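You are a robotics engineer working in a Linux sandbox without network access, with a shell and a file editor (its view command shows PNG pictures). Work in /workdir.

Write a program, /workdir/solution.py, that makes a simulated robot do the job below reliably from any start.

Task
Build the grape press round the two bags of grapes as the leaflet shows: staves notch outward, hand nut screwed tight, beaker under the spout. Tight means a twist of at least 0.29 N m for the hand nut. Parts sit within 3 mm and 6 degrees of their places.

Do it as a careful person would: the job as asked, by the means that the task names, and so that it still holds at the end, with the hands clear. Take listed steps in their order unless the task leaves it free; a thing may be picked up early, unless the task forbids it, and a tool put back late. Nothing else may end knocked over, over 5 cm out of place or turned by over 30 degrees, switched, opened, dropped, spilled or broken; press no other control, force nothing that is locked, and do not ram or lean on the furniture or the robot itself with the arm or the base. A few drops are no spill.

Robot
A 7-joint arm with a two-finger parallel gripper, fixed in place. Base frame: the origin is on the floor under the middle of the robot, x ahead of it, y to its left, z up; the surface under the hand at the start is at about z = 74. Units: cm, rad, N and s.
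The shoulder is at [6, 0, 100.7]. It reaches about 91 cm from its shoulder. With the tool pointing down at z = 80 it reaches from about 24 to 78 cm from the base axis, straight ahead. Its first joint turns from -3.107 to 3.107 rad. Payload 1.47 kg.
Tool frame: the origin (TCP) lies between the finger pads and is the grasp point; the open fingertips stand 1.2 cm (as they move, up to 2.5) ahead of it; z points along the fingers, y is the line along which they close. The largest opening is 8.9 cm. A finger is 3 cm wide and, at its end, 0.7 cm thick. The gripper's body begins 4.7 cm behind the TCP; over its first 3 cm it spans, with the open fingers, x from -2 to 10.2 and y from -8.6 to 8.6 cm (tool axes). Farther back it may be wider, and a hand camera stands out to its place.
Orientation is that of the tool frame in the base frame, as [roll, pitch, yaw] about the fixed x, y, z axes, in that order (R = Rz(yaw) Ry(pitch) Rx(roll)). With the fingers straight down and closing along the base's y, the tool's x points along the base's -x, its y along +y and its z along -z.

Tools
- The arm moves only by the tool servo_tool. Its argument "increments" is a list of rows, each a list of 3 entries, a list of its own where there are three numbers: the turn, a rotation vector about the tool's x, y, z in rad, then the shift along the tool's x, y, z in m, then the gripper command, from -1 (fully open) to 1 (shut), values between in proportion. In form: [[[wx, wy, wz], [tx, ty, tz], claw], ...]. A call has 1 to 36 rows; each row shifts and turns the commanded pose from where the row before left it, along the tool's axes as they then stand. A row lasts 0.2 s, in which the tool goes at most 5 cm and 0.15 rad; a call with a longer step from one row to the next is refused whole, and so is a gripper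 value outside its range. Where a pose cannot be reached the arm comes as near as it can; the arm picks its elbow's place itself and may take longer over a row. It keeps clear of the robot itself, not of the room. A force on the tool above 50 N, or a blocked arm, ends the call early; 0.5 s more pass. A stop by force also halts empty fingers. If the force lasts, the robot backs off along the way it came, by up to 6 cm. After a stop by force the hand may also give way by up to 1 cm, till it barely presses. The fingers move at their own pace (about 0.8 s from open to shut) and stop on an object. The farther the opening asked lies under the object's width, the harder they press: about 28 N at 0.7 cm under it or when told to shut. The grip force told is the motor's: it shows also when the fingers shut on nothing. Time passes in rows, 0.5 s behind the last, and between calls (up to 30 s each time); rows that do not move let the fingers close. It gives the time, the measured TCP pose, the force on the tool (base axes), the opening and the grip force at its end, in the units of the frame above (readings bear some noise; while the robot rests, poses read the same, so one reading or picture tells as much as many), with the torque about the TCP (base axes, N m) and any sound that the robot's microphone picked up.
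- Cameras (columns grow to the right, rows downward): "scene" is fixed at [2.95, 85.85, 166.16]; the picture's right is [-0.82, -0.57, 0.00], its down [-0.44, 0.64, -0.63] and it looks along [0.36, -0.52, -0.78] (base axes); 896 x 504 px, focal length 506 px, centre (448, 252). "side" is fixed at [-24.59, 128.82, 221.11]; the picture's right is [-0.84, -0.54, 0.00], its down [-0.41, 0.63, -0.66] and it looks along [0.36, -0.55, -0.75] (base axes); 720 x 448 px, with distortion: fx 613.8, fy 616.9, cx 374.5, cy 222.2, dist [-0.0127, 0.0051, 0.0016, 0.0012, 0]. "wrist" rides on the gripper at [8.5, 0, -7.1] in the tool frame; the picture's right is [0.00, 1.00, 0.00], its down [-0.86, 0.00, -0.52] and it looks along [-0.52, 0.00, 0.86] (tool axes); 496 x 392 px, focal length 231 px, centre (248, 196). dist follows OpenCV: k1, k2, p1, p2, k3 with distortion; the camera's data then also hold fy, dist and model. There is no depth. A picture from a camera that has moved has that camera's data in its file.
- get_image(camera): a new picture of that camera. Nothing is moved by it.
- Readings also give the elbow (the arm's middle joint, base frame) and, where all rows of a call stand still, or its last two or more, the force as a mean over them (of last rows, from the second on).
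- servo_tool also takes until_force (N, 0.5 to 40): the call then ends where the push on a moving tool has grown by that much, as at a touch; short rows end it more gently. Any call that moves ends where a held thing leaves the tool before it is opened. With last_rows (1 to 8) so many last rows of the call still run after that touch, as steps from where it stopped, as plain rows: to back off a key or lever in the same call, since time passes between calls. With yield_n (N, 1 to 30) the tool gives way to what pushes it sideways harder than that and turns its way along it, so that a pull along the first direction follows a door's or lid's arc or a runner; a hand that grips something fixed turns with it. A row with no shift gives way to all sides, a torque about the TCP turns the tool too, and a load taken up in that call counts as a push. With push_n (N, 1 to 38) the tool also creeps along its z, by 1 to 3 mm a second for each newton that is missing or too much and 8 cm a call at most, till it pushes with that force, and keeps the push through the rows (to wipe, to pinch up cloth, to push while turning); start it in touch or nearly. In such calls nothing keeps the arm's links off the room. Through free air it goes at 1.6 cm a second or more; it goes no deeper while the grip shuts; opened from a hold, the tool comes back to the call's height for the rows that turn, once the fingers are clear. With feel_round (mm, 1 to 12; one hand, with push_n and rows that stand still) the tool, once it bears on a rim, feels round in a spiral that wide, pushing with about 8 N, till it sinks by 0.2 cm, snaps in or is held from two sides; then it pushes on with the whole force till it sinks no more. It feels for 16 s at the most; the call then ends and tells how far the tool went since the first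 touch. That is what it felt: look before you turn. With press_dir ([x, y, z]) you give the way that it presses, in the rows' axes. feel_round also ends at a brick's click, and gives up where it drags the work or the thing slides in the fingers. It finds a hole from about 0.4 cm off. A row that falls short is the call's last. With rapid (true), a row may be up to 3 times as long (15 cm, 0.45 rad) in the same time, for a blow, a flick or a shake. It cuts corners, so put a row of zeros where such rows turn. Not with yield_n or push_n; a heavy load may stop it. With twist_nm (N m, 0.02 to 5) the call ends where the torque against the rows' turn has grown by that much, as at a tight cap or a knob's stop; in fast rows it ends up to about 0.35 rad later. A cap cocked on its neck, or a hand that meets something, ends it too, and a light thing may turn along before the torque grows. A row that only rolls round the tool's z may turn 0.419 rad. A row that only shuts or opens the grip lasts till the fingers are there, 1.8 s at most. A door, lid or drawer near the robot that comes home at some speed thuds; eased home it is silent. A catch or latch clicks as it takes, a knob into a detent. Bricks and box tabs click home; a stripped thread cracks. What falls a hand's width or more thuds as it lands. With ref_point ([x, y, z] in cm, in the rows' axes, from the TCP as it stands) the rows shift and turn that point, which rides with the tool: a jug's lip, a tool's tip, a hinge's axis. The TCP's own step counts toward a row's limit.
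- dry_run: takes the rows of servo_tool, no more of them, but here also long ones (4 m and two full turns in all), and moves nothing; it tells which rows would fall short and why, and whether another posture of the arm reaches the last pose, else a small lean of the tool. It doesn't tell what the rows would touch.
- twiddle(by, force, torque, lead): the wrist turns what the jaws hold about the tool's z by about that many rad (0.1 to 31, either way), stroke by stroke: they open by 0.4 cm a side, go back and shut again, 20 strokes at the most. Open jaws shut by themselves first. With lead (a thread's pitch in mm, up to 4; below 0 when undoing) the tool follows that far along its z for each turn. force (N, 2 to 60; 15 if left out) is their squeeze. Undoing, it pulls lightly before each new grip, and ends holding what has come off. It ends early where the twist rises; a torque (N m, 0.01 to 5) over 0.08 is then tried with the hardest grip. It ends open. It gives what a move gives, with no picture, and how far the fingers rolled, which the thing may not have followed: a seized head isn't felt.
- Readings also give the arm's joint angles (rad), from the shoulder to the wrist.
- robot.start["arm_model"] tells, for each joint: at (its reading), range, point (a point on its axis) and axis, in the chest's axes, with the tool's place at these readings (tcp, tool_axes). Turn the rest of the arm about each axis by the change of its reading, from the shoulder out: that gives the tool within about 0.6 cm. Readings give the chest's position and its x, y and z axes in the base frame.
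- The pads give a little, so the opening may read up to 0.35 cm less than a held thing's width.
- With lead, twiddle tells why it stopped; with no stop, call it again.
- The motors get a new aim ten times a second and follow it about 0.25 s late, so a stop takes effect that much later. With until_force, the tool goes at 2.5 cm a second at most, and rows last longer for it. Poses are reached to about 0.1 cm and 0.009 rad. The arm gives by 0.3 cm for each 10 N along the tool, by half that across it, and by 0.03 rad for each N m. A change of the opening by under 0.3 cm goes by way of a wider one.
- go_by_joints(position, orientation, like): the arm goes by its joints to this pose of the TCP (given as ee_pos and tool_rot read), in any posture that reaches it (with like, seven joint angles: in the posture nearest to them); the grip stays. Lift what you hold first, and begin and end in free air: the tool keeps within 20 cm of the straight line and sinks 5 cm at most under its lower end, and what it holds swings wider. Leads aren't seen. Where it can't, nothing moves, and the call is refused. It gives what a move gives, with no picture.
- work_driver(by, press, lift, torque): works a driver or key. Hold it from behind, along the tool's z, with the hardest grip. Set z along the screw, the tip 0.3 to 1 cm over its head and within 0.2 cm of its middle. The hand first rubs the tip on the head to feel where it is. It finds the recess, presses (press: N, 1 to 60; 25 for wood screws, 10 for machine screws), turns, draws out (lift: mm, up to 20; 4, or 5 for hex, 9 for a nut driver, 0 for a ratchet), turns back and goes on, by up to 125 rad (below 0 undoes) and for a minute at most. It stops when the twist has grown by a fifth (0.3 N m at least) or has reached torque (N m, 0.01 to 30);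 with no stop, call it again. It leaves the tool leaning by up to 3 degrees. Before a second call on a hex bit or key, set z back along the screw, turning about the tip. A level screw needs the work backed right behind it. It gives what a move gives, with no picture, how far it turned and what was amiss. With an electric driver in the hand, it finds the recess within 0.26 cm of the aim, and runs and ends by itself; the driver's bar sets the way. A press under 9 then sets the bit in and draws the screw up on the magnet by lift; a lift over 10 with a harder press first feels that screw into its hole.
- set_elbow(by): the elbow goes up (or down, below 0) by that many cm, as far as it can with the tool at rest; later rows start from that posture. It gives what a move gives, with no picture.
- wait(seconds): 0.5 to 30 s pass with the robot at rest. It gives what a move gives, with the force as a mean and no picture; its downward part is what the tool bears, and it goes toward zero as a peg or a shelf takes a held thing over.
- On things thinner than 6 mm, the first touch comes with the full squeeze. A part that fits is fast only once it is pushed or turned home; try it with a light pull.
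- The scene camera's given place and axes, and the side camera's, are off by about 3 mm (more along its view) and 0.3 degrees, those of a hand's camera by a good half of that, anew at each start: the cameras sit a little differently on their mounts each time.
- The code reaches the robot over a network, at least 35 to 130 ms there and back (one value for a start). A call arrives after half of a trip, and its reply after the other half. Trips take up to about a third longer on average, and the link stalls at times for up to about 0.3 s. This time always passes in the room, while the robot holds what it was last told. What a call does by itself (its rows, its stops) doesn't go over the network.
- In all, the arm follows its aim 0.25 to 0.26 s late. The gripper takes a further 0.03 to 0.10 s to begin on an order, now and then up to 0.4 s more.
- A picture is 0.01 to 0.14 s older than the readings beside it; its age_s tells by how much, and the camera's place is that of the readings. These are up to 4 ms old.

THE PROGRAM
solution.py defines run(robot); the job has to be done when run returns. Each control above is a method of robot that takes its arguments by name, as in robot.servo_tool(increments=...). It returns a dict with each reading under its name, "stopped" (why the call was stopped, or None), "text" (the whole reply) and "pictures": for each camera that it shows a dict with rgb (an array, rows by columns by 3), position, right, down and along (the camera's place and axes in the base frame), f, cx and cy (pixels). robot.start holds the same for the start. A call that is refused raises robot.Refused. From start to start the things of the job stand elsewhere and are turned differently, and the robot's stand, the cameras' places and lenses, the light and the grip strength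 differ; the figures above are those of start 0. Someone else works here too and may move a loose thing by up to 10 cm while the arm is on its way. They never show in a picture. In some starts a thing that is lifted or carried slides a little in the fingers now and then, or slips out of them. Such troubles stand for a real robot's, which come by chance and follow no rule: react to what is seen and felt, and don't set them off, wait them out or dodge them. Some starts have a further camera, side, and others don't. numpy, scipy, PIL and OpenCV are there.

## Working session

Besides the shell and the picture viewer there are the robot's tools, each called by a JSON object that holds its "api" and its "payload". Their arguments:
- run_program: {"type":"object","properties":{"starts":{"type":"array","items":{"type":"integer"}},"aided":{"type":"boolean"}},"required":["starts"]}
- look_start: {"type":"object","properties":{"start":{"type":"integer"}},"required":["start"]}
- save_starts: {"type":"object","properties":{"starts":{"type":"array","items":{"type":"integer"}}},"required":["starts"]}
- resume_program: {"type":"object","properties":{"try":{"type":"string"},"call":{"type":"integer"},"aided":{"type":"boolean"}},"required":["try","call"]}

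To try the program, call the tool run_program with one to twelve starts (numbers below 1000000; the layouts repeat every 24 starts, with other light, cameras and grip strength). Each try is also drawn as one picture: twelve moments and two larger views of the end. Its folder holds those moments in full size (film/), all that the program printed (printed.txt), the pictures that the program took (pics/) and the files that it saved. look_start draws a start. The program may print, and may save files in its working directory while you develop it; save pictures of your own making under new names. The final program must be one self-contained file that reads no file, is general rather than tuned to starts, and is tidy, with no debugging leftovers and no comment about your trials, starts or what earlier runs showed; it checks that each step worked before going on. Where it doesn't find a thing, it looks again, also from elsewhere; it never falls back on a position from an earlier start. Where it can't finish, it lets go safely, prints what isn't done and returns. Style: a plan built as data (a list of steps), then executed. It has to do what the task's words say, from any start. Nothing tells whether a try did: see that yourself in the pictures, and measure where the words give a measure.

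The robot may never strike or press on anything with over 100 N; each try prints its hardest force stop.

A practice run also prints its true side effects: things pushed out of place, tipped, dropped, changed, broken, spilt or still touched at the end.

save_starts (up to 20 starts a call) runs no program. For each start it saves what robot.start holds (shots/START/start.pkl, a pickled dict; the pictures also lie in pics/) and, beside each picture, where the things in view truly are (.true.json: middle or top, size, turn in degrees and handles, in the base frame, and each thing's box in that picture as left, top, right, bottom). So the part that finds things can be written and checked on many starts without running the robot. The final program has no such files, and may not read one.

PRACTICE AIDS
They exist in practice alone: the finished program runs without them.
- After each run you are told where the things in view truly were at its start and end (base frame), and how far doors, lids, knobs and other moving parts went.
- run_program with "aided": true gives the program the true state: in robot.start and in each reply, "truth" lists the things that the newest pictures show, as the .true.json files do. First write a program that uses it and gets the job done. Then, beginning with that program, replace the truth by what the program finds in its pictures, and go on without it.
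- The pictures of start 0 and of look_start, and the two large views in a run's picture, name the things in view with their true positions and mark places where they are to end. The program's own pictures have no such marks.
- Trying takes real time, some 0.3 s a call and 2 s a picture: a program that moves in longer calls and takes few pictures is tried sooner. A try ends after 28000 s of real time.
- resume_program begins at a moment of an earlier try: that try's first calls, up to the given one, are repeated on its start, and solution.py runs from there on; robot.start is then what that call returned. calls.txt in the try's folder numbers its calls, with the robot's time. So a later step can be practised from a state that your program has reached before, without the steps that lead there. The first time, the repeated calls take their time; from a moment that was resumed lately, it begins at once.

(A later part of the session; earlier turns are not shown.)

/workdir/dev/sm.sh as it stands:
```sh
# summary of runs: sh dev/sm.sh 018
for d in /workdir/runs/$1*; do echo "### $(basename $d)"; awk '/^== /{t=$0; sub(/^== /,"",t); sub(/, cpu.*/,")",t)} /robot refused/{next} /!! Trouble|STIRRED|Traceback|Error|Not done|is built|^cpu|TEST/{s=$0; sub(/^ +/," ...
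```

{"api": "run_program", "payload": {"starts": [70,71,72,73,74,75,76,77], "aided": true}}

```text
start 70: the program ran to its end; ended at 1371 s after 618 calls; force stops 0; side effects: none; picture: runs/027_start70/film.png
truly, at the start (base frame, cm): juice beaker middle [28.8, -55.6, 77.4], turned -17.0 degrees; bag of grapes middle [28.9, -28.7, 78.0], turned -126.0 degrees; half round plate middle [32.9, -38.7, 76.4], turned -132.0 degrees; press block middle [31.9, -17.7, 75.1], turned 37.0 degrees; bag of grapes middle [13.0, -53.2, 77.1], turned -166.0 degrees; half round plate middle [24.6, -47.9, 76.4], turned -132.0 degrees; press block middle [43.3, -52.0, 75.1], turned 34.0 degrees; basket stave middle [65.8, 16.8, 79.7], turned -115.0 degrees; basket stave middle [63.1, 11.2, 79.7], turned -115.0 degrees; basket stave middle [60.4, 5.6, 79.7], turned -115.0 degrees; basket stave middle [57.8, 0.0, 79.7], turned -115.0 degrees; basket stave middle [71.4, 14.2, 79.7], turned -115.0 degrees; basket stave middle [68.7, 8.6, 79.7], turned -115.0 degrees; basket stave middle [66.0, 3.0, 79.7], turned -115.0 degrees; basket stave middle [63.4, -2.6, 79.7], turned -115.0 degrees; basket hoop middle [76.9, -4.0, 75.9], turned 46.0 degrees
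truly, at the end (base frame, cm): juice beaker middle [44.5, -28.4, 77.5], turned -75.0 degrees; bag of grapes middle [54.5, -22.2, 84.1], turned -134.0 degrees; half round plate middle [54.6, -22.3, 88.3], turned -135.0 degrees; press block middle [51.3, -21.5, 90.7], turned 134.0 degrees; bag of grapes middle [50.6, -18.3, 84.1], turned 44.0 degrees; half round plate middle [50.6, -18.3, 88.3], turned 45.0 degrees; press block middle [53.8, -19.0, 90.7], turned 135.0 degrees; basket stave middle [52.5, -14.8, 85.8], turned 180.0 degrees; basket stave middle [58.0, -20.3, 85.8], turned 90.0 degrees; basket stave middle [48.7, -24.1, 85.8], turned -45.0 degrees; basket stave middle [48.7, -16.5, 85.8], turned -135.0 degrees; basket stave middle [56.4, -16.5, 85.8], turned 135.0 degrees; basket stave middle [56.4, -24.2, 85.8], turned 45.0 degrees; basket stave middle [52.5, -25.8, 85.8], turned 0.0 degrees; basket stave middle [47.1, -20.3, 85.8], turned -90.0 degrees; basket hoop middle [52.6, -20.3, 89.2], turned -135.0 degrees

start 71: the program ran to its end; ended at 1091 s after 595 calls; force stops 0; side effects: none; picture: runs/027_start71/film.png
truly, at the start (base frame, cm): juice beaker middle [29.2, -65.0, 76.3], turned -7.0 degrees; bag of grapes middle [48.9, -47.9, 78.0], turned 92.0 degrees; half round plate middle [40.0, -44.6, 76.4], turned -131.0 degrees; press block middle [36.9, -36.6, 76.2], turned -177.0 degrees; bag of grapes middle [40.2, -59.1, 78.0], turned 14.0 degrees; half round plate middle [29.8, -51.8, 76.4], turned -58.0 degrees; press block middle [10.2, -49.7, 75.1], turned -66.0 degrees; basket stave middle [76.2, 14.4, 79.7], turned -147.0 degrees; basket stave middle [71.0, 11.0, 79.7], turned -147.0 degrees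; basket stave middle [65.7, 7.7, 79.7], turned -147.0 degrees; basket stave middle [60.5, 4.3, 79.7], turned -147.0 degrees; basket stave middle [79.5, 9.1, 79.7], turned -147.0 degrees; basket stave middle [74.3, 5.8, 79.7], turned -147.0 degrees; basket stave middle [69.1, 2.5, 79.7], turned -147.0 degrees; basket stave middle [63.8, -0.9, 79.7], turned -147.0 degrees; basket hoop middle [83.2, 0.1, 75.9], turned 34.0 degrees
truly, at the end (base frame, cm): juice beaker middle [48.1, -31.8, 77.5], turned -42.0 degrees; bag of grapes middle [58.0, -25.8, 84.1], turned -134.0 degrees; half round plate middle [58.1, -25.9, 88.3], turned -135.0 degrees; press block middle [54.8, -25.2, 90.7], turned -45.0 degrees; bag of grapes middle [54.1, -22.0, 84.1], turned 44.0 degrees; half round plate middle [54.2, -21.9, 88.3], turned 45.0 degrees; press block middle [57.5, -22.5, 90.7], turned 135.0 degrees; basket stave middle [56.1, -18.4, 85.8], turned -180.0 degrees; basket stave middle [61.5, -23.8, 85.8], turned 90.0 degrees; basket stave middle [56.1, -29.3, 85.8], turned 0.0 degrees; basket stave middle [50.6, -23.8, 85.8], turned -90.0 degrees; basket stave middle [59.9, -20.0, 85.8], turned 135.0 degrees; basket stave middle [59.9, -27.7, 85.8], turned 45.0 degrees; basket stave middle [52.2, -27.7, 85.8], turned -45.0 degrees; basket stave middle [52.2, -20.0, 85.8], turned -135.0 degrees; basket hoop middle [56.1, -23.9, 89.2], turned 45.0 degrees

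start 72: the program ran to its end; ended at 1139 s after 612 calls; force stops 0; side effects: none; picture: runs/027_start72/film.png
truly, at the start (base frame, cm): juice beaker middle [40.4, 12.5, 77.4], turned -86.0 degrees; bag of grapes middle [59.0, 12.5, 78.0], turned -157.0 degrees; half round plate middle [24.6, -11.5, 75.3], turned 124.0 degrees; press block middle [55.1, -12.4, 76.2], turned -10.0 degrees; bag of grapes middle [62.3, -3.2, 76.9], turned -124.0 degrees; half round plate middle [40.4, -6.7, 76.4], turned -56.0 degrees; press block middle [31.9, 23.4, 75.1], turned -165.0 degrees; basket stave middle [32.3, 70.5, 79.7], turned -94.0 degrees; basket stave middle [31.9, 64.3, 79.7], turned -94.0 degrees; basket stave middle [31.5, 58.1, 79.7], turned -94.0 degrees; basket stave middle [31.0, 51.9, 79.7], turned -94.0 degrees; basket stave middle [38.5, 70.1, 79.7], turned -94.0 degrees; basket stave middle [38.1, 63.9, 79.7], turned -94.0 degrees; basket stave middle [37.6, 57.7, 79.7], turned -94.0 degrees; basket stave middle [37.2, 51.5, 79.7], turned -94.0 degrees; basket hoop middle [53.2, 69.5, 75.9], turned 56.0 degrees
truly, at the end (base frame, cm): juice beaker middle [46.5, 21.5, 77.5], turned 180.0 degrees; bag of grapes middle [49.3, 32.8, 84.1], turned -92.0 degrees; half round plate middle [43.7, 32.9, 88.3], turned 89.0 degrees; press block middle [46.5, 34.7, 90.7], turned -180.0 degrees; bag of grapes middle [43.8, 33.0, 84.1], turned 90.0 degrees; half round plate middle [49.4, 32.9, 88.3], turned -90.0 degrees; press block middle [46.6, 31.1, 90.7], turned 180.0 degrees; basket stave middle [42.6, 36.7, 85.8], turned -135.0 degrees; basket stave middle [50.3, 36.7, 85.8], turned 135.0 degrees; basket stave middle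 [50.4, 29.0, 85.8], turned 45.0 degrees; basket stave middle [42.6, 29.0, 85.8], turned -45.0 degrees; basket stave middle [46.5, 38.3, 85.8], turned 180.0 degrees; basket stave middle [52.0, 32.8, 85.8], turned 90.0 degrees; basket stave middle [46.5, 27.4, 85.8], turned 0.0 degrees; basket stave middle [41.0, 32.8, 85.8], turned -90.0 degrees; basket hoop middle [46.5, 32.9, 89.2], turned 90.0 degrees

start 73: the program ran to its end; ended at 1118 s after 597 calls; force stops 0; side effects: none; picture: runs/027_start73/film.png
truly, at the start (base frame, cm): juice beaker middle [27.3, -27.3, 77.4], turned 108.0 degrees; bag of grapes middle [28.9, -40.1, 78.0], turned -57.0 degrees; half round plate middle [36.8, -21.0, 76.4], turned 122.0 degrees; press block middle [48.4, -38.2, 75.1], turned 60.0 degrees; bag of grapes middle [35.2, -51.9, 77.6], turned 112.0 degrees; half round plate middle [12.9, -39.0, 75.3], turned -178.0 degrees; press block middle [25.2, -12.2, 75.1], turned 21.0 degrees; basket stave middle [71.9, 27.8, 79.7], turned -140.0 degrees; basket stave middle [67.1, 23.8, 79.7], turned -140.0 degrees; basket stave middle [62.4, 19.8, 79.7], turned -140.0 degrees; basket stave middle [57.6, 15.9, 79.7], turned -140.0 degrees; basket stave middle [75.8, 23.0, 79.7], turned -140.0 degrees; basket stave middle [71.1, 19.1, 79.7], turned -140.0 degrees; basket stave middle [66.3, 15.1, 79.7], turned -140.0 degrees; basket stave middle [61.6, 11.1, 79.7], turned -140.0 degrees; basket hoop middle [80.6, 9.9, 75.9], turned 32.0 degrees
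truly, at the end (base frame, cm): juice beaker middle [48.0, -17.8, 77.5], turned 35.0 degrees; bag of grapes middle [58.0, -11.6, 84.1], turned -135.0 degrees; half round plate middle [58.2, -11.7, 88.3], turned -135.0 degrees; press block middle [54.9, -11.0, 90.7], turned 135.0 degrees; bag of grapes middle [54.1, -7.8, 84.1], turned 46.0 degrees; half round plate middle [54.1, -7.6, 88.3], turned 45.0 degrees; press block middle [57.5, -8.4, 90.7], turned 135.0 degrees; basket stave middle [56.1, -4.2, 85.8], turned 180.0 degrees; basket stave middle [61.5, -9.7, 85.8], turned 90.0 degrees; basket stave middle [56.1, -15.2, 85.8], turned 0.0 degrees; basket stave middle [50.6, -9.7, 85.8], turned -90.0 degrees; basket stave middle [59.9, -5.8, 85.8], turned 135.0 degrees; basket stave middle [59.9, -13.6, 85.8], turned 45.0 degrees; basket stave middle [52.2, -13.6, 85.8], turned -45.0 degrees; basket stave middle [52.2, -5.8, 85.8], turned -135.0 degrees; basket hoop middle [56.1, -9.7, 89.2], turned 45.0 degrees

start 74: the program ran to its end; ended at 1186 s after 658 calls; force stops 0; side effects: none; picture: runs/027_start74/film.png
truly, at the start (base frame, cm): juice beaker middle [54.3, -3.6, 76.3], turned 76.0 degrees; bag of grapes middle [59.1, 30.1, 78.0], turned 52.0 degrees; half round plate middle [46.1, 54.3, 75.3], turned 148.0 degrees; press block middle [29.9, 30.6, 75.1], turned -48.0 degrees; bag of grapes middle [55.0, 15.1, 78.0], turned -5.0 degrees; half round plate middle [76.0, 25.3, 75.3], turned 135.0 degrees; press block middle [43.8, 25.8, 76.2], turned -25.0 degrees; basket stave middle [-1.9, 62.6, 79.7], turned -44.0 degrees; basket stave middle [2.6, 58.3, 79.7], turned -44.0 degrees; basket stave middle [7.1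, 54.0, 79.7], turned -44.0 degrees; basket stave middle [11.5, 49.7, 79.7], turned -44.0 degrees; basket stave middle [2.5, 67.1, 79.7], turned -44.0 degrees; basket stave middle [6.9, 62.8, 79.7], turned -44.0 degrees; basket stave middle [11.4, 58.5, 79.7], turned -44.0 degrees; basket stave middle [15.8, 54.2, 79.7], turned -44.0 degrees; basket hoop middle [19.1, 75.4, 75.9], turned 127.0 degrees
truly, at the end (base frame, cm): juice beaker middle [42.5, 37.5, 77.5], turned 56.0 degrees; bag of grapes middle [36.4, 47.4, 84.1], turned -46.0 degrees; half round plate middle [36.5, 47.6, 88.3], turned -45.0 degrees; press block middle [35.8, 44.3, 90.7], turned 45.0 degrees; bag of grapes middle [32.6, 43.7, 84.1], turned 136.0 degrees; half round plate middle [32.5, 43.4, 88.3], turned 135.0 degrees; press block middle [33.1, 46.9, 90.7], turned 45.0 degrees; basket stave middle [29.0, 45.5, 85.8], turned -90.0 degrees; basket stave middle [34.4, 50.9, 85.8], turned 180.0 degrees; basket stave middle [39.9, 45.5, 85.8], turned 90.0 degrees; basket stave middle [34.4, 40.0, 85.8], turned 0.0 degrees; basket stave middle [30.6, 49.3, 85.8], turned -135.0 degrees; basket stave middle [38.3, 49.3, 85.8], turned 135.0 degrees; basket stave middle [38.3, 41.6, 85.8], turned 45.0 degrees; basket stave middle [30.6, 41.6, 85.8], turned -45.0 degrees; basket hoop middle [34.4, 45.5, 89.2], turned 135.0 degrees

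start 75: the program ran to its end; ended at 1396 s after 707 calls; force stops 0; side effects: none; picture: runs/027_start75/film.png
truly, at the start (base frame, cm): juice beaker middle [41.1, -21.5, 77.4], turned 169.0 degrees; bag of grapes middle [64.0, -0.6, 78.0], turned 31.0 degrees; half round plate middle [57.0, -25.6, 75.3], turned -168.0 degrees; press block middle [37.4, 9.0, 75.1], turned 162.0 degrees; bag of grapes middle [68.5, -13.6, 78.0], turned -70.0 degrees; half round plate middle [58.9, -15.4, 76.4], turned -90.0 degrees; press block middle [72.2, 10.7, 75.1], turned -98.0 degrees; basket stave middle [40.4, 59.6, 79.7], turned -91.0 degrees; basket stave middle [40.3, 53.4, 79.7], turned -91.0 degrees; basket stave middle [40.1, 47.2, 79.7], turned -91.0 degrees; basket stave middle [40.0, 41.0, 79.7], turned -91.0 degrees; basket stave middle [46.6, 59.4, 79.7], turned -91.0 degrees; basket stave middle [46.5, 53.3, 79.7], turned -91.0 degrees; basket stave middle [46.3, 47.1, 79.7], turned -91.0 degrees; basket stave middle [46.2, 40.9, 79.7], turned -91.0 degrees; basket hoop middle [62.5, 59.9, 75.8], turned 118.0 degrees
truly, at the end (base frame, cm): juice beaker middle [56.5, 11.5, 77.5], turned 129.0 degrees; bag of grapes middle [59.2, 22.7, 84.1], turned -90.0 degrees; half round plate middle [53.7, 22.9, 88.3], turned 89.0 degrees; press block middle [56.5, 24.7, 90.7], turned -180.0 degrees; bag of grapes middle [53.8, 22.7, 84.1], turned 89.0 degrees; half round plate middle [59.5, 22.8, 88.3], turned -90.0 degrees; press block middle [56.6, 21.1, 90.7], turned -180.0 degrees; basket stave middle [52.7, 26.6, 85.8], turned -135.0 degrees; basket stave middle [60.3, 26.7, 85.8], turned 135.0 degrees; basket stave middle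 [60.3, 18.9, 85.8], turned 45.0 degrees; basket stave middle [52.7, 18.9, 85.8], turned -45.0 degrees; basket stave middle [56.5, 28.2, 85.8], turned -180.0 degrees; basket stave middle [62.0, 22.8, 85.8], turned 90.0 degrees; basket stave middle [56.5, 17.4, 85.8], turned 0.0 degrees; basket stave middle [51.1, 22.8, 85.8], turned -90.0 degrees; basket hoop middle [56.5, 22.9, 89.2], turned -90.0 degrees

start 76: the program ran to its end; ended at 1129 s after 632 calls; force stops 0; side effects: none; picture: runs/027_start76/film.png
truly, at the start (base frame, cm): juice beaker middle [19.4, -46.0, 77.4], turned -78.0 degrees; bag of grapes middle [47.4, -65.0, 76.9], turned -16.0 degrees; half round plate middle [40.5, -43.3, 76.4], turned -55.0 degrees; press block middle [29.7, -29.6, 75.1], turned -141.0 degrees; bag of grapes middle [64.4, -41.3, 76.9], turned 51.0 degrees; half round plate middle [25.1, -54.7, 76.2], turned -60.0 degrees; press block middle [32.4, -47.1, 76.2], turned -6.0 degrees; basket stave middle [76.4, 7.2, 79.7], turned -138.0 degrees; basket stave middle [71.8, 3.0, 79.7], turned -138.0 degrees; basket stave middle [67.2, -1.1, 79.7], turned -138.0 degrees; basket stave middle [62.6, -5.3, 79.7], turned -138.0 degrees; basket stave middle [80.6, 2.5, 79.7], turned -138.0 degrees; basket stave middle [76.0, -1.6, 79.7], turned -138.0 degrees; basket stave middle [71.3, -5.7, 79.7], turned -138.0 degrees; basket stave middle [66.7, -9.9, 79.7], turned -138.0 degrees; basket hoop middle [92.0, -8.1, 75.8], turned -7.0 degrees
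truly, at the end (base frame, cm): juice beaker middle [51.6, -35.5, 77.5], turned -122.0 degrees; bag of grapes middle [57.7, -25.4, 84.1], turned 44.0 degrees; half round plate middle [61.7, -29.4, 88.3], turned -135.0 degrees; press block middle [58.4, -28.6, 90.7], turned -45.0 degrees; bag of grapes middle [61.5, -29.3, 84.1], turned -134.0 degrees; half round plate middle [57.8, -25.4, 88.3], turned 45.0 degrees; press block middle [61.0, -26.0, 90.7], turned 135.0 degrees; basket stave middle [59.6, -21.9, 85.8], turned 180.0 degrees; basket stave middle [65.1, -27.4, 85.8], turned 90.0 degrees; basket stave middle [59.6, -32.8, 85.8], turned 0.0 degrees; basket stave middle [54.2, -27.4, 85.8], turned -90.0 degrees; basket stave middle [63.5, -23.5, 85.8], turned 135.0 degrees; basket stave middle [63.5, -31.2, 85.8], turned 45.0 degrees; basket stave middle [55.8, -31.2, 85.8], turned -45.0 degrees; basket stave middle [55.7, -23.5, 85.8], turned -135.0 degrees; basket hoop middle [59.7, -27.3, 89.2], turned 45.0 degrees

start 77: the program ran to its end; ended at 2899 s after 1271 calls; force stops 0; side effects: none; picture: runs/027_start77/film.png
truly, at the start (base frame, cm): juice beaker middle [40.3, 9.5, 77.4], turned -72.0 degrees; bag of grapes middle [67.8, -2.3, 76.9], turned 17.0 degrees; half round plate middle [53.9, 7.0, 76.4], turned -90.0 degrees; press block middle [59.8, -3.8, 76.2], turned 95.0 degrees; bag of grapes middle [53.2, -15.3, 76.9], turned 19.0 degrees; half round plate middle [53.9, -5.4, 76.4], turned -90.0 degrees; press block middle [66.6, -10.3, 75.1], turned -110.0 degrees; basket stave middle [36.8, 67.1, 79.7], turned -83.0 degrees; basket stave middle [37.5, 61.0, 79.7], turned -83.0 degrees; basket stave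 middle [38.2, 54.8, 79.7], turned -83.0 degrees; basket stave middle [38.9, 48.6, 79.7], turned -83.0 degrees; basket stave middle [42.9, 67.8, 79.7], turned -83.0 degrees; basket stave middle [43.6, 61.7, 79.7], turned -83.0 degrees; basket stave middle [44.4, 55.5, 79.7], turned -83.0 degrees; basket stave middle [45.1, 49.4, 79.7], turned -83.0 degrees; basket hoop middle [54.5, 68.4, 75.9], turned 119.0 degrees
truly, at the end (base frame, cm): juice beaker middle [51.6, 21.4, 77.5], turned -158.0 degrees; bag of grapes middle [54.3, 32.6, 84.1], turned -93.0 degrees; half round plate middle [54.3, 32.9, 88.3], turned -90.0 degrees; press block middle [51.5, 31.2, 90.7], turned -180.0 degrees; bag of grapes middle [48.9, 32.8, 84.1], turned 90.0 degrees; half round plate middle [48.7, 32.9, 88.3], turned 90.0 degrees; press block middle [51.4, 34.6, 90.7], turned 0.0 degrees; basket stave middle [47.7, 36.6, 85.8], turned -135.0 degrees; basket stave middle [55.4, 36.6, 85.8], turned 135.0 degrees; basket stave middle [55.3, 28.9, 85.8], turned 45.0 degrees; basket stave middle [47.7, 28.9, 85.8], turned -45.0 degrees; basket stave middle [51.5, 38.2, 85.8], turned -180.0 degrees; basket stave middle [56.9, 32.8, 85.8], turned 90.0 degrees; basket stave middle [51.5, 27.4, 85.8], turned 0.0 degrees; basket stave middle [46.0, 32.8, 85.8], turned -90.0 degrees; basket hoop middle [51.5, 32.9, 89.2], turned 90.0 degrees
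```

```bash
cd /workdir/dev; sh sm.sh 027
```

```text
### 027_start70
  hand nut /3 (call 613): The press is built and the hand nut is tight.
  hand nut /3 (call 613): cpu 123
### 027_start71
  hand nut /2 (call 589): The press is built and the hand nut is tight.
  hand nut /2 (call 589): cpu 113
### 027_start72
  beaker under the spout /1 (call 0): the beaker has moved
  beaker under the spout /2 (call 31): the beaker is not where it was
    found beaker [24.60 -9.98 1.12] u-0,0 y89.7 0.83
  hand nut /2 (call 607): The press is built and the hand nut is tight.
  hand nut /2 (call 607): cpu 113
### 027_start73
  hand nut /2 (call 592): The press is built and the hand nut is tight.
  hand nut /2 (call 592): cpu 114
### 027_start74
  half plate 2 /1 (call 444): the part slipped out of the fingers
    found half plate [43.38 15.11 0.02] u-0,-0 y-173.6 0.63
  hand nut /2 (call 653): The press is built and the hand nut is tight.
  hand nut /2 (call 653): cpu 162
### 027_start75
  half plate 2 /1 (call 464): the half plate has moved
  half plate 2 /2 (call 472): the half plate is not where it was
    found half plate [50.52 -6.36 0.01] u0,-0 y-75.1 0.62
  hand nut /2 (call 670): the hand nut has moved
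  hand nut /4 (call 701): The press is built and the hand nut is tight.
  hand nut /4 (call 701): cpu 136
### 027_start76
  bag 2 /1 (call 92): the bag has moved
  bag 2 /2 (call 100): the bag is not where it was
    found bag [40.35 18.51 0.01] u-0,0 y117.1 0.56
  hand nut /2 (call 626): The press is built and the hand nut is tight.
  hand nut /2 (call 626): cpu 119
### 027_start77
  stave 2 /1 (call 165): the part slipped out of the fingers
    found stave [-6.34 -12.82 0.63] u900,-366 y68.4 0.64
  stave 2 /3 (call 245): the stave is not where it was
    found stave [25.42 -7.83 1.55] u-988,153 y-98.8 0.63
  hoop /2 (call 540): the part slipped out of the fingers
    found hoop [27.68 -7.71 1.10] u0,0 y173.2 0.58
    found half plate [25.70 2.39 1.10] u0,0 y-1.6 0.7
    found disc [0.08 -15.46 0.00] u0,0 y87.8 0.79
    found hand nut [39.32 -11.89 1.10] u0,0 y115.7 0.76
    found hand nut [27.58 -2.60 0.28] u-13,-36 y120.9 0.59
     x6
  hand nut /6 (call 973): STIRRED washer [-0.06 0.00 19.02] u-32,27 y117.8
     x2
  hand nut /6 (call 973): no hand nut is to be seen
  washer /3 (call 1015): STIRRED washer [-0.06 0.00 19.02] u-32,27 y117.8
     x2
  washer /3 (call 1015): the washer is not where it was
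  washer /4 (call 1059): no washer is to be seen
     x4
  washer /22 (call 1215): Not done: washer, hand nut
  washer /22 (call 1215): cpu 772
```

```bash
cd /workdir/dev; cat lg.sh; grep -n "^== " ../runs/027_start77/printed.txt | tail -42 | cut -c1-70 | paste - - ; awk '/^== washer \/1 /,/^== hand nut \/6/' ../runs/027_start77/printed.txt | grep -v "go_by" | cut -c1-190 | head -130
```

```text
# sh dev/lg.sh 019_start26 FROMCALL TOCALL [grep pattern]
awk -v a=$2 -v b=$3 '/^ +#[0-9]+ /{n=substr($1,2)+0} n>=a&&n<=b' /workdir/runs/$1/printed.txt | grep -v '^[a-z]' | grep -E "${4:-.}" | sed -E 's/^ +//; s/ t[0-9]+ / /; s/STOP stopped in row/r/; s/: touch//; s/ +/ /g; s/, cpu [0-9]+//' | awk '/PIC/{printf "p%s ",$3; next}{print}' | cut -c1-170
407:== stave 2 /6 (call 314, cpu 147)	413:== stave 3 /1 (call 318, cpu 147)
445:== stave 3 /2 (call 343, cpu 150)	451:== stave 4 /1 (call 347, cpu 151)
497:== stave 4 /2 (call 384, cpu 154)	503:== stave 5 /1 (call 388, cpu 155)
550:== stave 5 /2 (call 426, cpu 158)	556:== stave 6 /1 (call 430, cpu 159)
586:== stave 6 /2 (call 453, cpu 161)	594:== stave 7 /1 (call 459, cpu 162)
624:== stave 7 /2 (call 482, cpu 165)	630:== stave 8 /1 (call 486, cpu 166)
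660:== stave 8 /2 (call 509, cpu 168)	666:== hoop /1 (call 513, cpu 169)
700:== hoop /2 (call 540, cpu 176)	718:== hoop /3 (call 553, cpu 179)
769:== hoop /4 (call 595, cpu 189)	775:== half plate 1 /1 (call 599, cpu 190)
792:== half plate 1 /2 (call 611, cpu 192)	848:== half plate 1 /3 (call 657, cpu 201)
854:== half plate 2 /1 (call 661, cpu 202)	888:== half plate 2 /2 (call 688, cpu 205)
894:== block 1 /1 (call 692, cpu 206)	929:== block 1 /2 (call 719, cpu 209)
935:== block 2 /1 (call 723, cpu 210)	971:== block 2 /2 (call 751, cpu 213)
977:== disc /1 (call 755, cpu 214)	996:== disc /2 (call 769, cpu 215)
1048:== disc /3 (call 812, cpu 222)	1054:== washer /1 (call 816, cpu 223)
1088:== washer /2 (call 843, cpu 225)	1094:== hand nut /1 (call 847, cpu 226)
1113:== hand nut /2 (call 861, cpu 227)	1154:== hand nut /3 (call 893, cpu 232)
1206:== hand nut /4 (call 936, cpu 238)	1238:== hand nut /5 (call 961, cpu 240)
1255:== hand nut /6 (call 973, cpu 266)	1302:== washer /3 (call 1015, cpu 325)
1352:== washer /4 (call 1059, cpu 376)	1407:== washer /10 (call 1111, cpu 475)
1462:== washer /16 (call 1163, cpu 580)	1517:== washer /22 (call 1215, cpu 677)
== washer /1 (call 816, cpu 223)
  #819 PIC 232
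  #823 PIC 233
    examine washer: [10.99 -13.19 0.00] u0,0 y89.1 trust 0.86 lead 0 moved [0.08 0.04] each [0.82 0.86]
    grip washer w 3.0 [10.99 -13.19 2.63] u-0,-0v y89.1 tip [0.   0.   0.14] cost 3.34 way [[0.0, 0.0, 4.0]]
  #824 servo3  t1304 T[11.49 -12.86 12.10] u4,-2v y33.4 F[0.9 0.1 0.1] o4.57  
  #827 PIC 234
  #828 servo10 u6 t1309 T[10.95 -13.20 2.69] u-2,2v y87.9 F[ 0.2  0.2 -0.5] o4.57  
  #829 servo3  t1311 T[10.96 -13.21 2.68] u-2,2v y88.1 F[ 0.3 -0.2  0.3] o2.76  
  #830 servo8 u14 t1313 L[10.93 -13.21 3.88] u2,-0 y88.1 F[-0.7  0.1 -0.4] o2.76  
  #833 PIC 235
    held: change [-0.008, -0.0, -0.019, 0.0, -0.026, -0.0] 0.7714124476297833 [10.96 -13.25 8.51] u3,26 y88.1
    put washer [0.00 0.00 19.00] u-0,0 y0.0
  #836 PIC 236
    held: change [-0.006, 0.003, 0.026, -0.001, 0.026, -0.0] 0.49810261094979247 [-0.03 0.07 23.32] u11,-21 y120.1
  #837 servo4 u6 t1319 L[-0.17 0.06 21.48] u1,-3 y120.1 F[ 0.   0.  -0.7] o2.76  
  #838 PIC 237
    held: change [-0.012, -0.001, -0.005, 0.001, 0.006, 0.0] 0.6227005091322003 [-0.17 0.06 21.49] u5,-8 y120.1
  #839 servo1 u10 t1320 L[-0.10 -0.05 21.40] u-0,0 y120.1 F[-0.2  0.7  0.1] o2.76  
  #840 servo22 u8 t1325 L[-0.07 0.03 18.97] u1,-2 y120.1 F[-0.2 -0.3  0. ] o2.76 STOP stopped in row 21: touch 
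  #841 servo3  t1326 T[-0.04 -0.01 21.61] u1,-1v y120.1 F[-0.1  0.3 -0.5] o3.26  
  #842 servo8 u14 t1328 T[-0.05 0.01 25.68] u1,-1v y120.1 F[-0.2 -0.1 -0.4] o3.26  
  #843 servo1 u14 t1329 T[-0.03 0.02 25.91] u1,-1v y120.1 F[ 0.3  0.1 -0.3] o3.26  
== washer /2 (call 843, cpu 225)
  #845 PIC 238
  #847 PIC 239
    examine washer: [-0.06 0.00 19.02] u-32,27 y117.8 trust 0.78 lead 0 moved [0.06 0.06] each [0.8  0.73]
== hand nut /1 (call 847, cpu 226)
  #849 PIC 240
  #851 PIC 241
    examine hand nut: [41.22 -12.77 1.10] u0,0 y120.5 trust 0.73 lead 10 moved [0.12 0.03] each [0.67 0.77]
    grip hand nut w 5.4 [41.22 -12.77 3.60] u-0,-0v y75.5 tip [0.   0.   0.25] cost 0.72 way [[0.0, 0.0, 4.0]]
  #852 servo3  t1341 T[44.37 -16.13 13.31] u-221,311v y30.4 F[-0.2 -0.5  0.1] o7.01  
  #855 PIC 242
  #856 servo10 u6 t1346 T[41.19 -12.76 3.60] u-2,-2v y76.4 F[ 0.5  0.3 -1. ] o7.01  
  #857 servo3  t1348 T[41.20 -12.74 3.61] u-2,-2v y76.4 F[-0.4  0.6 -0.6] o5.12  
  #858 servo9 u14 t1350 L[41.20 -12.76 5.02] u2,-0 y61.4 F[ 0.5 -0.1 -0.9] o5.12  
  #861 servo3  t1354 T[41.20 -12.70 10.97] u-0,-2v y76.4 F[ 0.2  0.9 -0.4] o5.64  
  !! Trouble the part slipped out of the fingers
hand nut: the part slipped out of the fingers
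== hand nut /2 (call 861, cpu 227)
  #863 PIC 243
  #865 PIC 244
  #867 PIC 245
  #869 PIC 246
  #871 PIC 247
  #873 PIC 248
    found hand nut [39.32 -11.89 1.10] u0,0 y115.7 0.76
  #875 PIC 249
  #877 PIC 250
    examine hand nut: [39.30 -11.87 1.10] u0,0 y117.4 trust 0.77 lead 10 moved [0.03 0.03] each [0.7  0.82]
  #879 PIC 251
  #881 PIC 252
    examine hand nut: [39.32 -11.89 1.10] u0,0 y117.0 trust 0.75 lead 10 moved [0.03 0.01] each [0.66 0.82]
    grip hand nut w 5.4 [39.32 -11.89 3.61] u-0,-0v y57.0 tip [0.   0.   0.25] cost 0.72 way [[0.0, 0.0, 4.0]]
  #882 servo3  t1383 T[42.57 -15.09 13.31] u-240,296v y34.1 F[-0.4  1.3 -0.4] o6.98  
  #885 PIC 253
  #886 servo10 u6 t1388 T[39.26 -11.89 3.68] u-1,1v y56.6 F[-0.6  0.4 -0.3] o6.98  
  #887 servo3  t1390 T[39.26 -11.90 3.70] u0,-0v y56.6 F[ 0.1  0.2 -0.5] o5.28  
  #888 servo8 u14 t1392 L[39.36 -11.67 5.08] u0,-3 y-123.4 F[ 0.1  0.7 -1.9] o5.28  
  #891 PIC 254
    held: change [-0.044, 0.009, 0.088, -0.003, -0.002, 0.0] 0.8493203796706151 [39.31 -11.83 8.38] u-2,3 y-123.4
    put hand nut [0.00 0.00 19.50] u-0,0 y0.0
  #893 servo3  t1397 T[4.67 1.01 24.72] u2,-1v y113.8 F[-0.1  0.4  0.3] o5.67  
  !! Trouble the part slipped out of the fingers
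hand nut: the part slipped out of the fingers
== hand nut /3 (call 893, cpu 232)
  #895 PIC 255
  #897 PIC 256
  #899 PIC 257
  #901 PIC 258
  #903 PIC 259
  #905 PIC 260
    found hand nut [27.58 -2.60 0.28] u-13,-36 y120.9 0.59
  #907 PIC 261
  #909 PIC 262
    examine hand nut: [27.56 -2.70 0.08] u27,15 y112.7 trust 0.69 lead 10 moved [0.22 0.16] each [0.59 0.78]
  #911 PIC 263
  #913 PIC 264
    examine hand nut: [27.51 -2.71 0.01] u35,21 y113.7 trust 0.67 lead 10 moved [0.08 0.02] each [0.54 0.78]
    grip hand nut w 5.4 [27.64 -2.64 3.57] u-35,-21v y38.7 tip [0.  0.  1.3] cost 0.85 way [[0.0, 0.0, 4.0]]
  #914 servo3  t1424 T[31.73 -4.70 12.27] u-320,209v y52.0 F[ 0.1 -0.6 -0.8] o6.96  
  #917 PIC 265
  #918 servo10 u6 t1429 T[27.59 -2.68 3.57] u-36,-22v y39.0 F[ 0.3  0.6 -0.2] o6.96  
  #919 servo3  t1431 T[27.59 -2.67 3.59] u-36,-22v y39.0 F[-1.  1.  0.] o5.14  
  #920 servo8 u14 t1433 L[27.48 -2.72 4.00] u36,22 y-6.0 F[ 0.6 -0.6 -0.8] o5.14  
  #923 PIC 266
    held: change [-0.057, -0.008, -0.036, -0.002, -0.004, 0.0] 0.5360024148494813 [27.51 -2.71 8.62] u38,26 y-6.0
    put hand nut [0.00 0.00 19.50] u-0,0 y0.0
  #926 PIC 267
    held: change [0.022, -0.0, 0.021, -0.001, 0.024, 0.001] 0.5270176870049702 [-0.05 0.06 23.26] u7,-24 y59.8
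  #927 servo3 u6 t1439 L[-0.02 -0.05 22.21] u3,-0 y59.9 F[ 0.3  0.2 -1.5] o5.14  
  #928 PIC 268
    held: change [0.018, -0.003, -0.013, -0.001, 0.005, 0.001] 0.5550805162114091 [-0.02 -0.02 22.22] u4,-6 y59.9
  #929 servo1 u10 t1440 L[-0.03 -0.03 22.09] u0,1 y59.8 F[ 0.  -0.1 -1.2] o5.14  
  #930 servo23 u8 t1445 L[0.02 -0.05 18.73] u0,1 y59.9 F[ 1.1  0.2 -1.2] o5.14  
  #931 twidd b20 l1.75 t0.42 t1507 L[0.05 -0.05 18.95] u-8,28 y-80.9 F[ 0.2 -0.5 -1. ] o6.48  {'fingers rolled': 18.151, 'strokes': 7}
  #932 twidd b20 l1.75 t0.42 t1566 L[0.13 -0.03 19.13] u-15,20 y-81.7 F[ 0.5 -0.3  0. ] o6.48  {'fingers rolled': 15.708, 'strokes': 6}
  #933 twidd b20 l1.75 t0.42 t1626 L[0.06 0.08 19.28] u-11,10 y-71.6 F[ 0.6 -0.5 -0.1] o6.48  {'fingers rolled': 15.533, 'strokes': 6}
  #934 twidd b20 l1.75 t0.42 t1695 L[-0.10 0.13 20.02] u29,-18 y102.4 F[-0.4 -0.4  0.5] o2.59 STOP the grip shut on nothing {'fingers rolled': 13.509, 'strokes': 6}
  #935 servo3  t1696 T[0.03 0.08 23.58] u-10,2v y147.5 F[ 0.3  0.6 -0.7] o5.73  
  #936 servo9 u14 t1699 T[0.08 0.08 27.57] u-11,3v y147.5 F[-0.4  0.6  0.2] o5.73  
== hand nut /4 (call 936, cpu 238)
  #938 PIC 269
  #940 PIC 270
    examine hand nut: [-0.35 -0.10 18.95] u50,-43 y105.7 trust 0.46 lead 8 moved [1.13 0.07] each [0.6  0.29]
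    grip hand nut w 5.4 [-0.22 -0.20 21.45] u-50,43v y135.7 tip [0.   0.   0.25] cost 0.72 way [[-0.0, 0.0, 3.8], [-0.0, 0.0, 2.7]]
  #941 servo3  t1704 T[4.51 0.26 32.22] u-378,27v y81.0 F[-0.8  0.5 -0.1] o7.0  
  #943 PIC 271
  #944 servo9 u6 t1708 T[-0.17 -0.21 21.41] u-28,41v y136.3 F[-0.3  0.2 -0.7] o7.0  
  #945 servo3  t1710 T[-0.03 -0.04 21.51] u-30,41v y136.1 F[ 2.8 -2.1  1.5] o5.3  
  #946 twidd b-20 l-1.75 f40 t0.8 t1747 T[0.04 -0.00 22.33] u-30,33v y-73.3 F[0.1 0.4 0.4] o5.3 STOP it has come off its thread and is still held {'fingers rolled': -8.901, 'strokes': 4}
  #947 servo6 u14 t1748 L[-0.09 0.06 22.71] u30,-33 y-103.3 F[ 0.7 -0.6 -1.5] o5.3  
  #948 servo3 u14 t1750 L[-0.04 0.06 23.75] u30,-33 y-103.3 F[ 0.6  0.2 -1.9] o5.3  
  #949 PIC 272
    held: change [-0.033, -0.003, 0.859, -0.003, -0.04, 0.0] 0.474045049583445 [-0.09 0.16 22.89] u45,-70 y-103.4
    put hand nut [0.00 0.00 19.50] u-0,0 y0.0
  #952 PIC 273
    held: change [-0.01, 0.007, 0.001, -0.001, -0.005, -0.001] 0.44458821583894154 [0.03 0.02 23.34] u-9,3 y120.0
  #953 servo3 u6 t1756 L[0.01 0.01 22.27] u3,0 y120.0 F[ 0.6  0.7 -1.7] o5.3  
  #954 PIC 274
    held: change [-0.014, 0.007, -0.008, -0.001, -0.001, -0.0] 0.47199040573933376 [0.03 0.01 22.27] u2,-0 y120.0
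  #955 servo1 u10 t1757 L[-0.03 0.14 22.21] u2,-0 y120.0 F[-0.4  0.1 -1.1] o5.3  
  #956 servo23 u8 t1762 L[0.03 -0.03 18.65] u2,-0 y120.0 F[ 0.8 -0.5 -1.8] o5.3  
  #957 twidd b20 l1.75 t0.42 t1824 L[-0.13 0.12 18.88] u71,-37 y-70.3 F[ 0.2  0.8 -0.1] o6.71  {'fingers rolled': 19.024, 'strokes': 7}
  #958 twidd b20 l1.75 t0.42 t1884 L[-0.03 0.05 19.42] u68,-31 y-61.0 F[0.4 0.4 0.8] o6.55  {'fingers rolled': 15.533, 'strokes': 6}
  #959 twidd b20 l1.75 t0.42 t1935 L[-0.04 0.07 20.28] u-7,-1 y118.5 F[-1.1  0.4 -0.4] o2.58 STOP the grip shut on nothing {'fingers rolled': 9.425, 'strokes': 4}
  #960 servo3  t1936 T[-0.02 0.05 23.64] u-34,20v y148.4 F[-1.1  0.1  0.3] o5.69  
  #961 servo9 u14 t1939 T[0.04 0.01 27.63] u-34,20v y148.4 F[-0.2  1.2 -0.9] o5.69  
== hand nut /5 (call 961, cpu 240)
```

View /workdir/runs/027_start77/film.png

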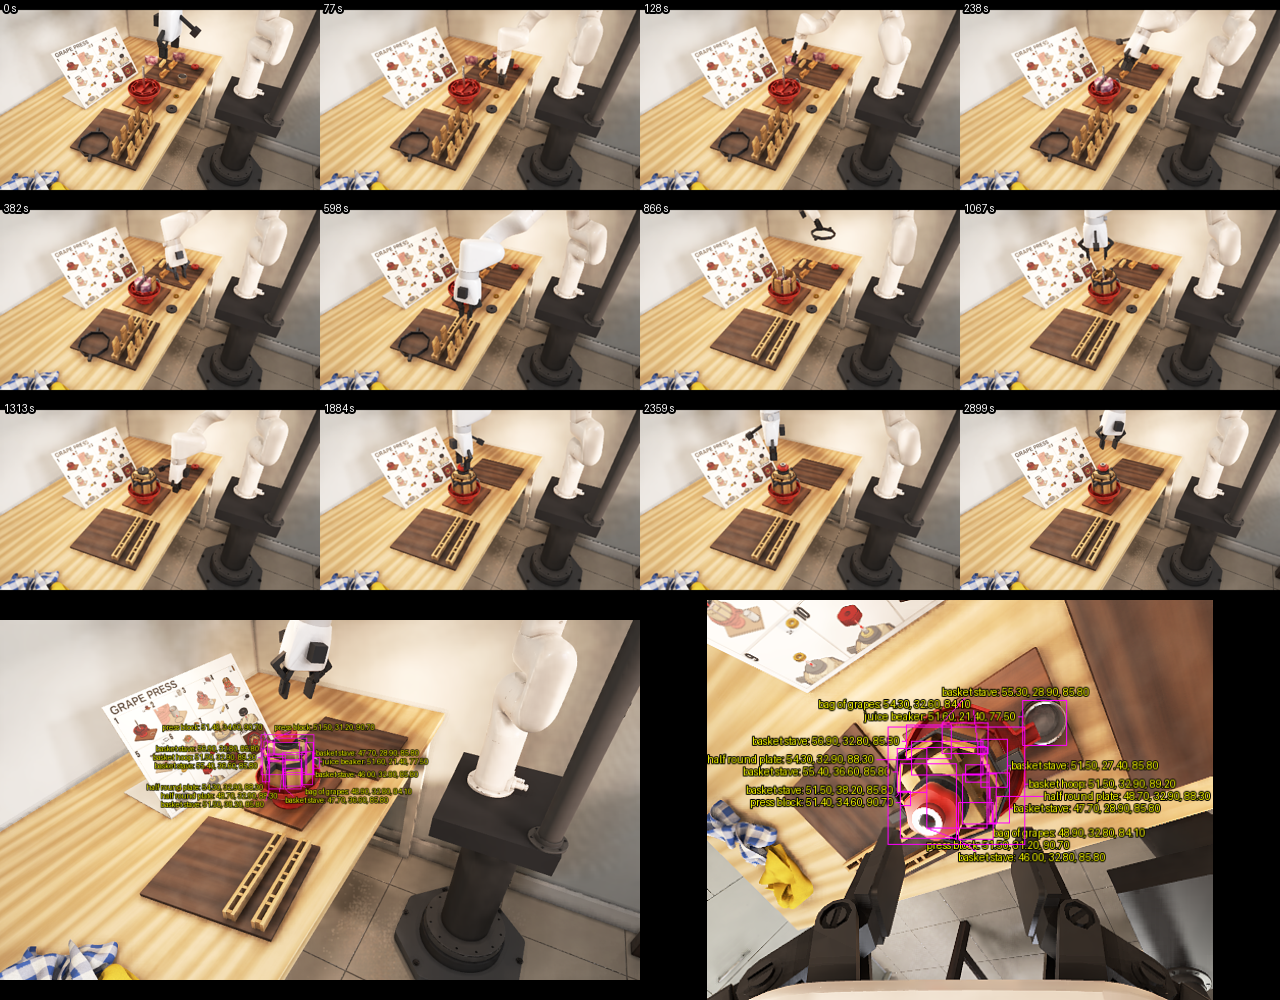

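```bash
cd /workdir/dev; cat src/a_geom.py; sed -n 75,120p src/b_models.py; cat tumble.py
```

```text
"""Builds the grape press round the two bags of grapes, in the order of the leaflet.

Every part has a small solid model. Its pose is found by laying the model's edges over
pictures from the hand camera: before it is gripped, while it is held and after it is placed.
Units are cm, rad, N and s; a pose is a 4 x 4 matrix in the robot's base frame.
"""
from copy import copy
from dataclasses import dataclass
from functools import cache, cached_property
from itertools import islice, product, takewhile

import cv2
import numpy as np
from numpy import pi
from numpy.linalg import inv, norm
from scipy.sparse.csgraph import dijkstra
from scipy.spatial import ConvexHull, KDTree
from scipy.spatial.transform import Rotation

# ---------------------------------------------------------------- poses and solids

SIGHTS = np.array([[np.cos(up) * np.cos(a), np.cos(up) * np.sin(a), np.sin(up)]
                   for up in np.radians(np.arange(-80, 81, 20))
                   for a in np.linspace(0, 2 * pi, round(4 + 14 * np.cos(up)), endpoint=False) + 0.1])


def shift(x=0.0, y=0.0, z=0.0):
    pose = np.eye(4)
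    pose[:3, 3] = x, y, z
    return pose


def turn(x=0.0, y=0.0, z=0.0):
    """The pose of a rotation vector."""
    pose = np.eye(4)
    pose[:3, :3] = cv2.Rodrigues(np.array([x, y, z], float))[0]
    return pose


def rolled(height, x=0.0, y=0.0):
    """A turn about a level axis at some height."""
    return shift(z=height) @ turn(x, y) @ shift(z=-height)


def screw(six):
    """The pose of a shift (three numbers) and a rotation vector (three more)."""
    return shift(*six[:3]) @ turn(*six[3:])


def unscrew(pose):
    return np.r_[pose[:3, 3], Rotation.from_matrix(pose[:3, :3]).as_rotvec()]


def moved(pose, points):
    return np.asarray(points, float) @ pose[:3, :3].T + pose[:3, 3]


def unit(vectors):
    return vectors / np.maximum(norm(vectors, axis=-1, keepdims=True), 1e-9)


def wrap(angle):
    return (angle + pi) % (2 * pi) - pi


def bearing(vector):
    return np.arctan2(vector[1], vector[0])


def apart(a, b):
    """The distance and the angle between two poses."""
    six = unscrew(inv(a) @ b)
    return norm(six[:3]), norm(six[3:])


def circle(radius, count=32, phase=0.0):
    angles = phase + np.arange(count) * 2 * pi / count
    return np.c_[radius * np.cos(angles), radius * np.sin(angles)]


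def octagon(apothem):
    return circle(apothem / np.cos(pi / 8), 8, -pi / 8)


def rectangle(x0, x1, y0, y1):
    return np.array([[x0, y0], [x1, y0], [x1, y1], [x0, y1]], float)


def segment(radius, cut, count):
    """The part of a circle beyond the line y = cut."""
    first = np.arcsin(cut / radius)
    angles = np.linspace(first, pi - first, count + 1)
    return radius * np.c_[np.cos(angles), np.sin(angles)]


def level(outline, *heights):
    """The corners of an outline at each of some heights."""
    return np.vstack([np.c_[outline, np.full(len(outline), z)] for z in heights])


def box(x0, x1, y0, y1, z0, z1):
    return level(rectangle(x0, x1, y0, y1), z0, z1)


def faces_of(corners):
    """The planes of the convex hull, as outward normal and offset."""
    planes = ConvexHull(corners).equations
    same = np.abs(planes[:, None] - planes).max(axis=2) < 1e-4
    return planes[~np.tril(same, -1).any(axis=1)]


def edges_of(corners):
    """The hull's edges, each as its two ends and the normals of its two faces."""
    planes = faces_of(corners)
    on = np.abs(corners @ planes[:, :3].T + planes[:, 3]) < 1e-4
    shared = np.triu(on.T.astype(int) @ on, 1)
    return [(*corners[on[:, i] & on[:, j]], planes[i, :3], planes[j, :3])
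            for i, j in zip(*np.nonzero(shared == 2))]


def outline(points, normal=(0, 0, 1), closed=True):
    """Edges that lie in a face, such as the rim of a hole."""
    normal = np.array(normal, float)
    edges = [(a, b, normal, normal) for a, b in zip(points, np.roll(points, -1, axis=0))]
    return edges if closed else edges[:-1]


def along_edges(edges, step):
    """Cuts edges into short stretches. Gives their middles, spans and the normals beside them."""
    rows = []
    for a, b, left, right in edges:
        count = max(1, round(norm(b - a) / step))
        rows += [(a + (b - a) * (i + 0.5) / count, (b - a) / count, left, right) for i in range(count)]
    return np.reshape(rows, (-1, 4, 3)).swapaxes(0, 1)


class Shape:
    """A union of convex solids, with sample points along the edges that a camera may see.

    The edges are those of `solids` and the `lines`; `bulk` only takes up room.
    A `rounded` shape shows nothing but its outline.
    """

    def __init__(self, solids=(), lines=(), bulk=(), step=0.4, rounded=False):
        self.solids = [*solids, *bulk]
        self.corners = np.vstack(self.solids)
        self.radius = norm(self.corners, axis=1).max()
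        self.low, self.high = self.corners.min(axis=0), self.corners.max(axis=0)
        self.middle = (self.low + self.high) / 2
        planes = [faces_of(solid) for solid in self.solids]
        self.planes = np.vstack(planes).astype(np.float32)
        self.starts = np.cumsum([0] + [len(p) for p in planes[:-1]])
        edges = along_edges([edge for solid in solids for edge in edges_of(solid)], step)
        points, _, left, right = edges
        filled = [self.distance(points + 0.03 * way) < -1e-3 for way in (left - right, right - left, left + right)]
        seam = (filled[0] | filled[1]) & ~filled[2]
        self.points, self.spans, self.left, self.right = np.hstack([along_edges(lines, step), edges[:, ~seam]])
        bend = np.sum(self.left * self.right, axis=1)
        self.sharp = ((bend < 0.6) & (not rounded)) | (bend > 0.99999)

    @cached_property
    def frame(self):
        """Points on all corners and edges: where two shapes meet, one's frame is in the other."""
        edges = [edge for solid in self.solids for edge in edges_of(solid)]
        return np.vstack([self.corners, along_edges(edges, 0.8)[0]])

    @cached_property
    def core(self):
        """Points spread evenly through the inside."""
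        points = np.random.default_rng(0).uniform(self.low, self.high, (6000, 3))
        depth = -self.distance(points)
        return points[depth > min(0.25, 0.4 * np.median(depth[depth > 0]))]

    def over_planes(self, points):
        return np.float32(points) @ self.planes[:, :3].T + self.planes[:, 3]

    def distance(self, points):
        """About how far points lie outside the shape; below zero inside it."""
        return np.maximum.reduceat(self.over_planes(points), self.starts, axis=1).min(axis=1)

    def hides(self, points, eye, margin):
        """Which points the shape, grown by a margin, hides from the eye."""
        here, there = self.over_planes(points) - margin, self.over_planes(eye) - margin
        with np.errstate(divide="ignore", invalid="ignore"):
            crossing = here / (here - there)
        enter = np.where(here > 0, np.where(there > 0, 2, crossing), 0)
        leave = np.where((here <= 0) & (there > 0), crossing, 1)
        return (np.maximum.reduceat(enter, self.starts, axis=1)
                < np.minimum.reduceat(leave, self.starts, axis=1)).any(axis=1)

    def seen_from(self, eye):
        """The numbers of the edge points that show from the eye."""
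        sight = eye - self.points
        left, right = np.sum(sight * self.left, axis=1) > 0, np.sum(sight * self.right, axis=1) > 0
        chosen = np.flatnonzero((left != right) | (self.sharp & left))
        return chosen[~self.hides(self.points[chosen], eye, -0.02)]


@dataclass(eq=False)
class Body:
    shape: Shape
    pose: np.ndarray

    @property
    def middle(self):
        return moved(self.pose, self.shape.middle)

    @property
    def lowest(self):
        return (self.shape.corners @ self.pose[2, :3]).min() + self.pose[2, 3]

    def shifted(self, offset):
        return Body(self.shape, shift(*offset) @ self.pose)


def gap(body, others, enough=1.0):
    """The distance from a body to the nearest of the others, counted up to `enough`."""
    for other in others:
        if norm(body.pose[:3, 3] - other.pose[:3, 3]) > body.shape.radius + other.shape.radius + enough:
            continue
        for a, b in ((body, other), (other, body)):
            points = moved(inv(b.pose) @ a.pose, a.shape.frame)
            reach = (b.shape.high - b.shape.low) / 2 + max(enough, 0)
            near = (np.abs(points - b.shape.middle) < reach).all(axis=1)
            if near.any():
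                enough = min(enough, b.shape.distance(points[near]).min())
    return enough
    walls = [moved(turn(z=k * pi / 4), wall) for k in range(8)]
    lines = [edge for solid in walls for edge in edges_of(solid) if norm(edge[1] - edge[0]) > 3]
    return Shape([box(side * 6, side * 8.4, -0.56, 0.56, 0, 1.6) for side in (-1, 1)], lines, walls)


def nut_shape():
    lobes = np.vstack([tip + circle(0.9, 18, bearing(tip) - pi / 6)[:4] for tip in circle(1.75, 6)])
    knob = np.vstack([level(0.95 * lobes, 1.0, 2.6), level(lobes, 1.25, 2.35)])
    return Shape([knob, drum(1.3, 0, 1.0, count=20)], outline(drum(0.64, 2.6, count=16))
                 + outline(drum(0.64, 0, count=16), (0, 0, -1)))


def fingertip(opening):
    """How far the fingertips stand ahead of the TCP."""
    return np.sqrt(5.5 ** 2 - (opening / 2 - 0.9) ** 2) - 2.99


@cache
def hand_shape(opening):
    """The gripper with its camera and the wrist, in the tool frame."""
    pad, tip = opening / 2, fingertip(opening)
    finger = [box(-1.5, 1.5, pad, pad + 0.7, tip - 2.2, tip),
              box(-1.6, 1.6, pad, pad + 1.15, tip - 4, tip - 2.1),
              np.vstack([box(-1.6, 1.6, pad + 0.4, pad + 1.7, tip - 5.1, tip - 4),
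                         box(-1.6, 1.6, 1.3, 2.7, -8, -7)]),
              level([(pad + 1.2, tip - 4.1), (pad + 3, tip - 5.3), (5.3 + 0.8 * pad, tip - 6.3 - 0.4 * pad),
                     (5.2 + 0.8 * pad, tip - 6.8 - 0.4 * pad), (4.5, -9.5)], -0.8, 0.8)[:, [2, 0, 1]]]
    body = [box(-2, 2, -5.2, 5.2, -7.7, -4.7),
            np.vstack([level(rectangle(-2, 2, -5.2, 5.2), -7.7), box(-3.8, 3.8, -4.6, 4.6, -15, -11)]),
            box(-6, -3, -2.2, 2.2, -13.6, -9), drum(5, -30, -15, count=8),
            box(7.2, 11.2, -2.2, 2.2, -10.3, -6.2),
            np.vstack([box(3, 4, -0.6, 0.6, -13.8, -12), box(8, 9, -0.6, 0.6, -10, -8.3)])]
    return Shape(bulk=finger + [solid * [1, -1, 1] for solid in finger] + body)


PRESS, RACK, LEAFLET = press_shape(), rack_shape(), leaflet_shape()
TRAY = Shape([box(-13, 13, -15, 15, 0, BOARD)], step=1)
BALL = Shape(bulk=[np.vstack([drum(6.5, -2.7, 2.7, count=8), drum(2.7, -6.5, 6.5, count=8)])])
FUNNEL = Shape(bulk=[np.vstack([drum(3.6, 0.4, count=12), drum(8.5, 6, 20, count=12)])])

# The bench that the press is fixed to, in the press's frame: its front edge, its free end and the walls.
BENCH_FRONT, BENCH_END, SIDE_WALL, BACK_WALL = -23.0, -50.0, 67.0, 54.0

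# ---- harness: turn parts over on purpose, then have them set upright again
_build=Worker.build; TUMBLE=[PLATE,NUT]
def tbuild(self):
    self.take_stock(); sc=self.scene; r=np.random.default_rng()
    for n,kind in enumerate(TUMBLE):
        part=min([p for p in sc.parts if p.kind is kind],key=lambda p:r.uniform(0,10)+abs(norm((p.middle-self.arm.shoulder)[:2])-50))
        for _ in range(6):
          try:
            self.recover()
            if self.lost: old=list(sc.parts); self.find_lost(); part=([p for p in sc.parts if p not in old]+[part])[0]
            if part not in sc.parts: break
            views=self.inspect(part); start=self.holds(part); spot=next(free_spots(self.arm,sc,part,part.middle))
            if part.pose[2,2]<(-.3 if kind is PLATE else .9): break
            for seat in parking(self.arm,sc,part,part.middle,sorted(kind.tilts,key=lambda t:t[2,2]+r.uniform(0,.3)+abs(t[2,0])*(kind is PLATE))):
                there=Holds(self.arm,sc,part,seat,False); g=shared_grip(start,there)
                if g is not None: break
            print('TEST tumble',kind.name,-seat.pose[2,:3])
            self.pick(part,start,g,views); self.put(part,seat,wary=False)
          except Trouble: pass
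        print('TEST lies',-part.pose[2,:3])
        st=Step(f'{kind.name} back {n}',kind,np.eye(4),((0,0,5),(0,0,3)))
        st.seat=Seat(kind,shift(*spot)@turn(z=r.uniform(0,7)),st.way); st.part=part; st.attempts=12
        self.plan=[st]; _build(self); print('TEST result',self.done(st))
        self.leave()
Worker.build=tbuild
```

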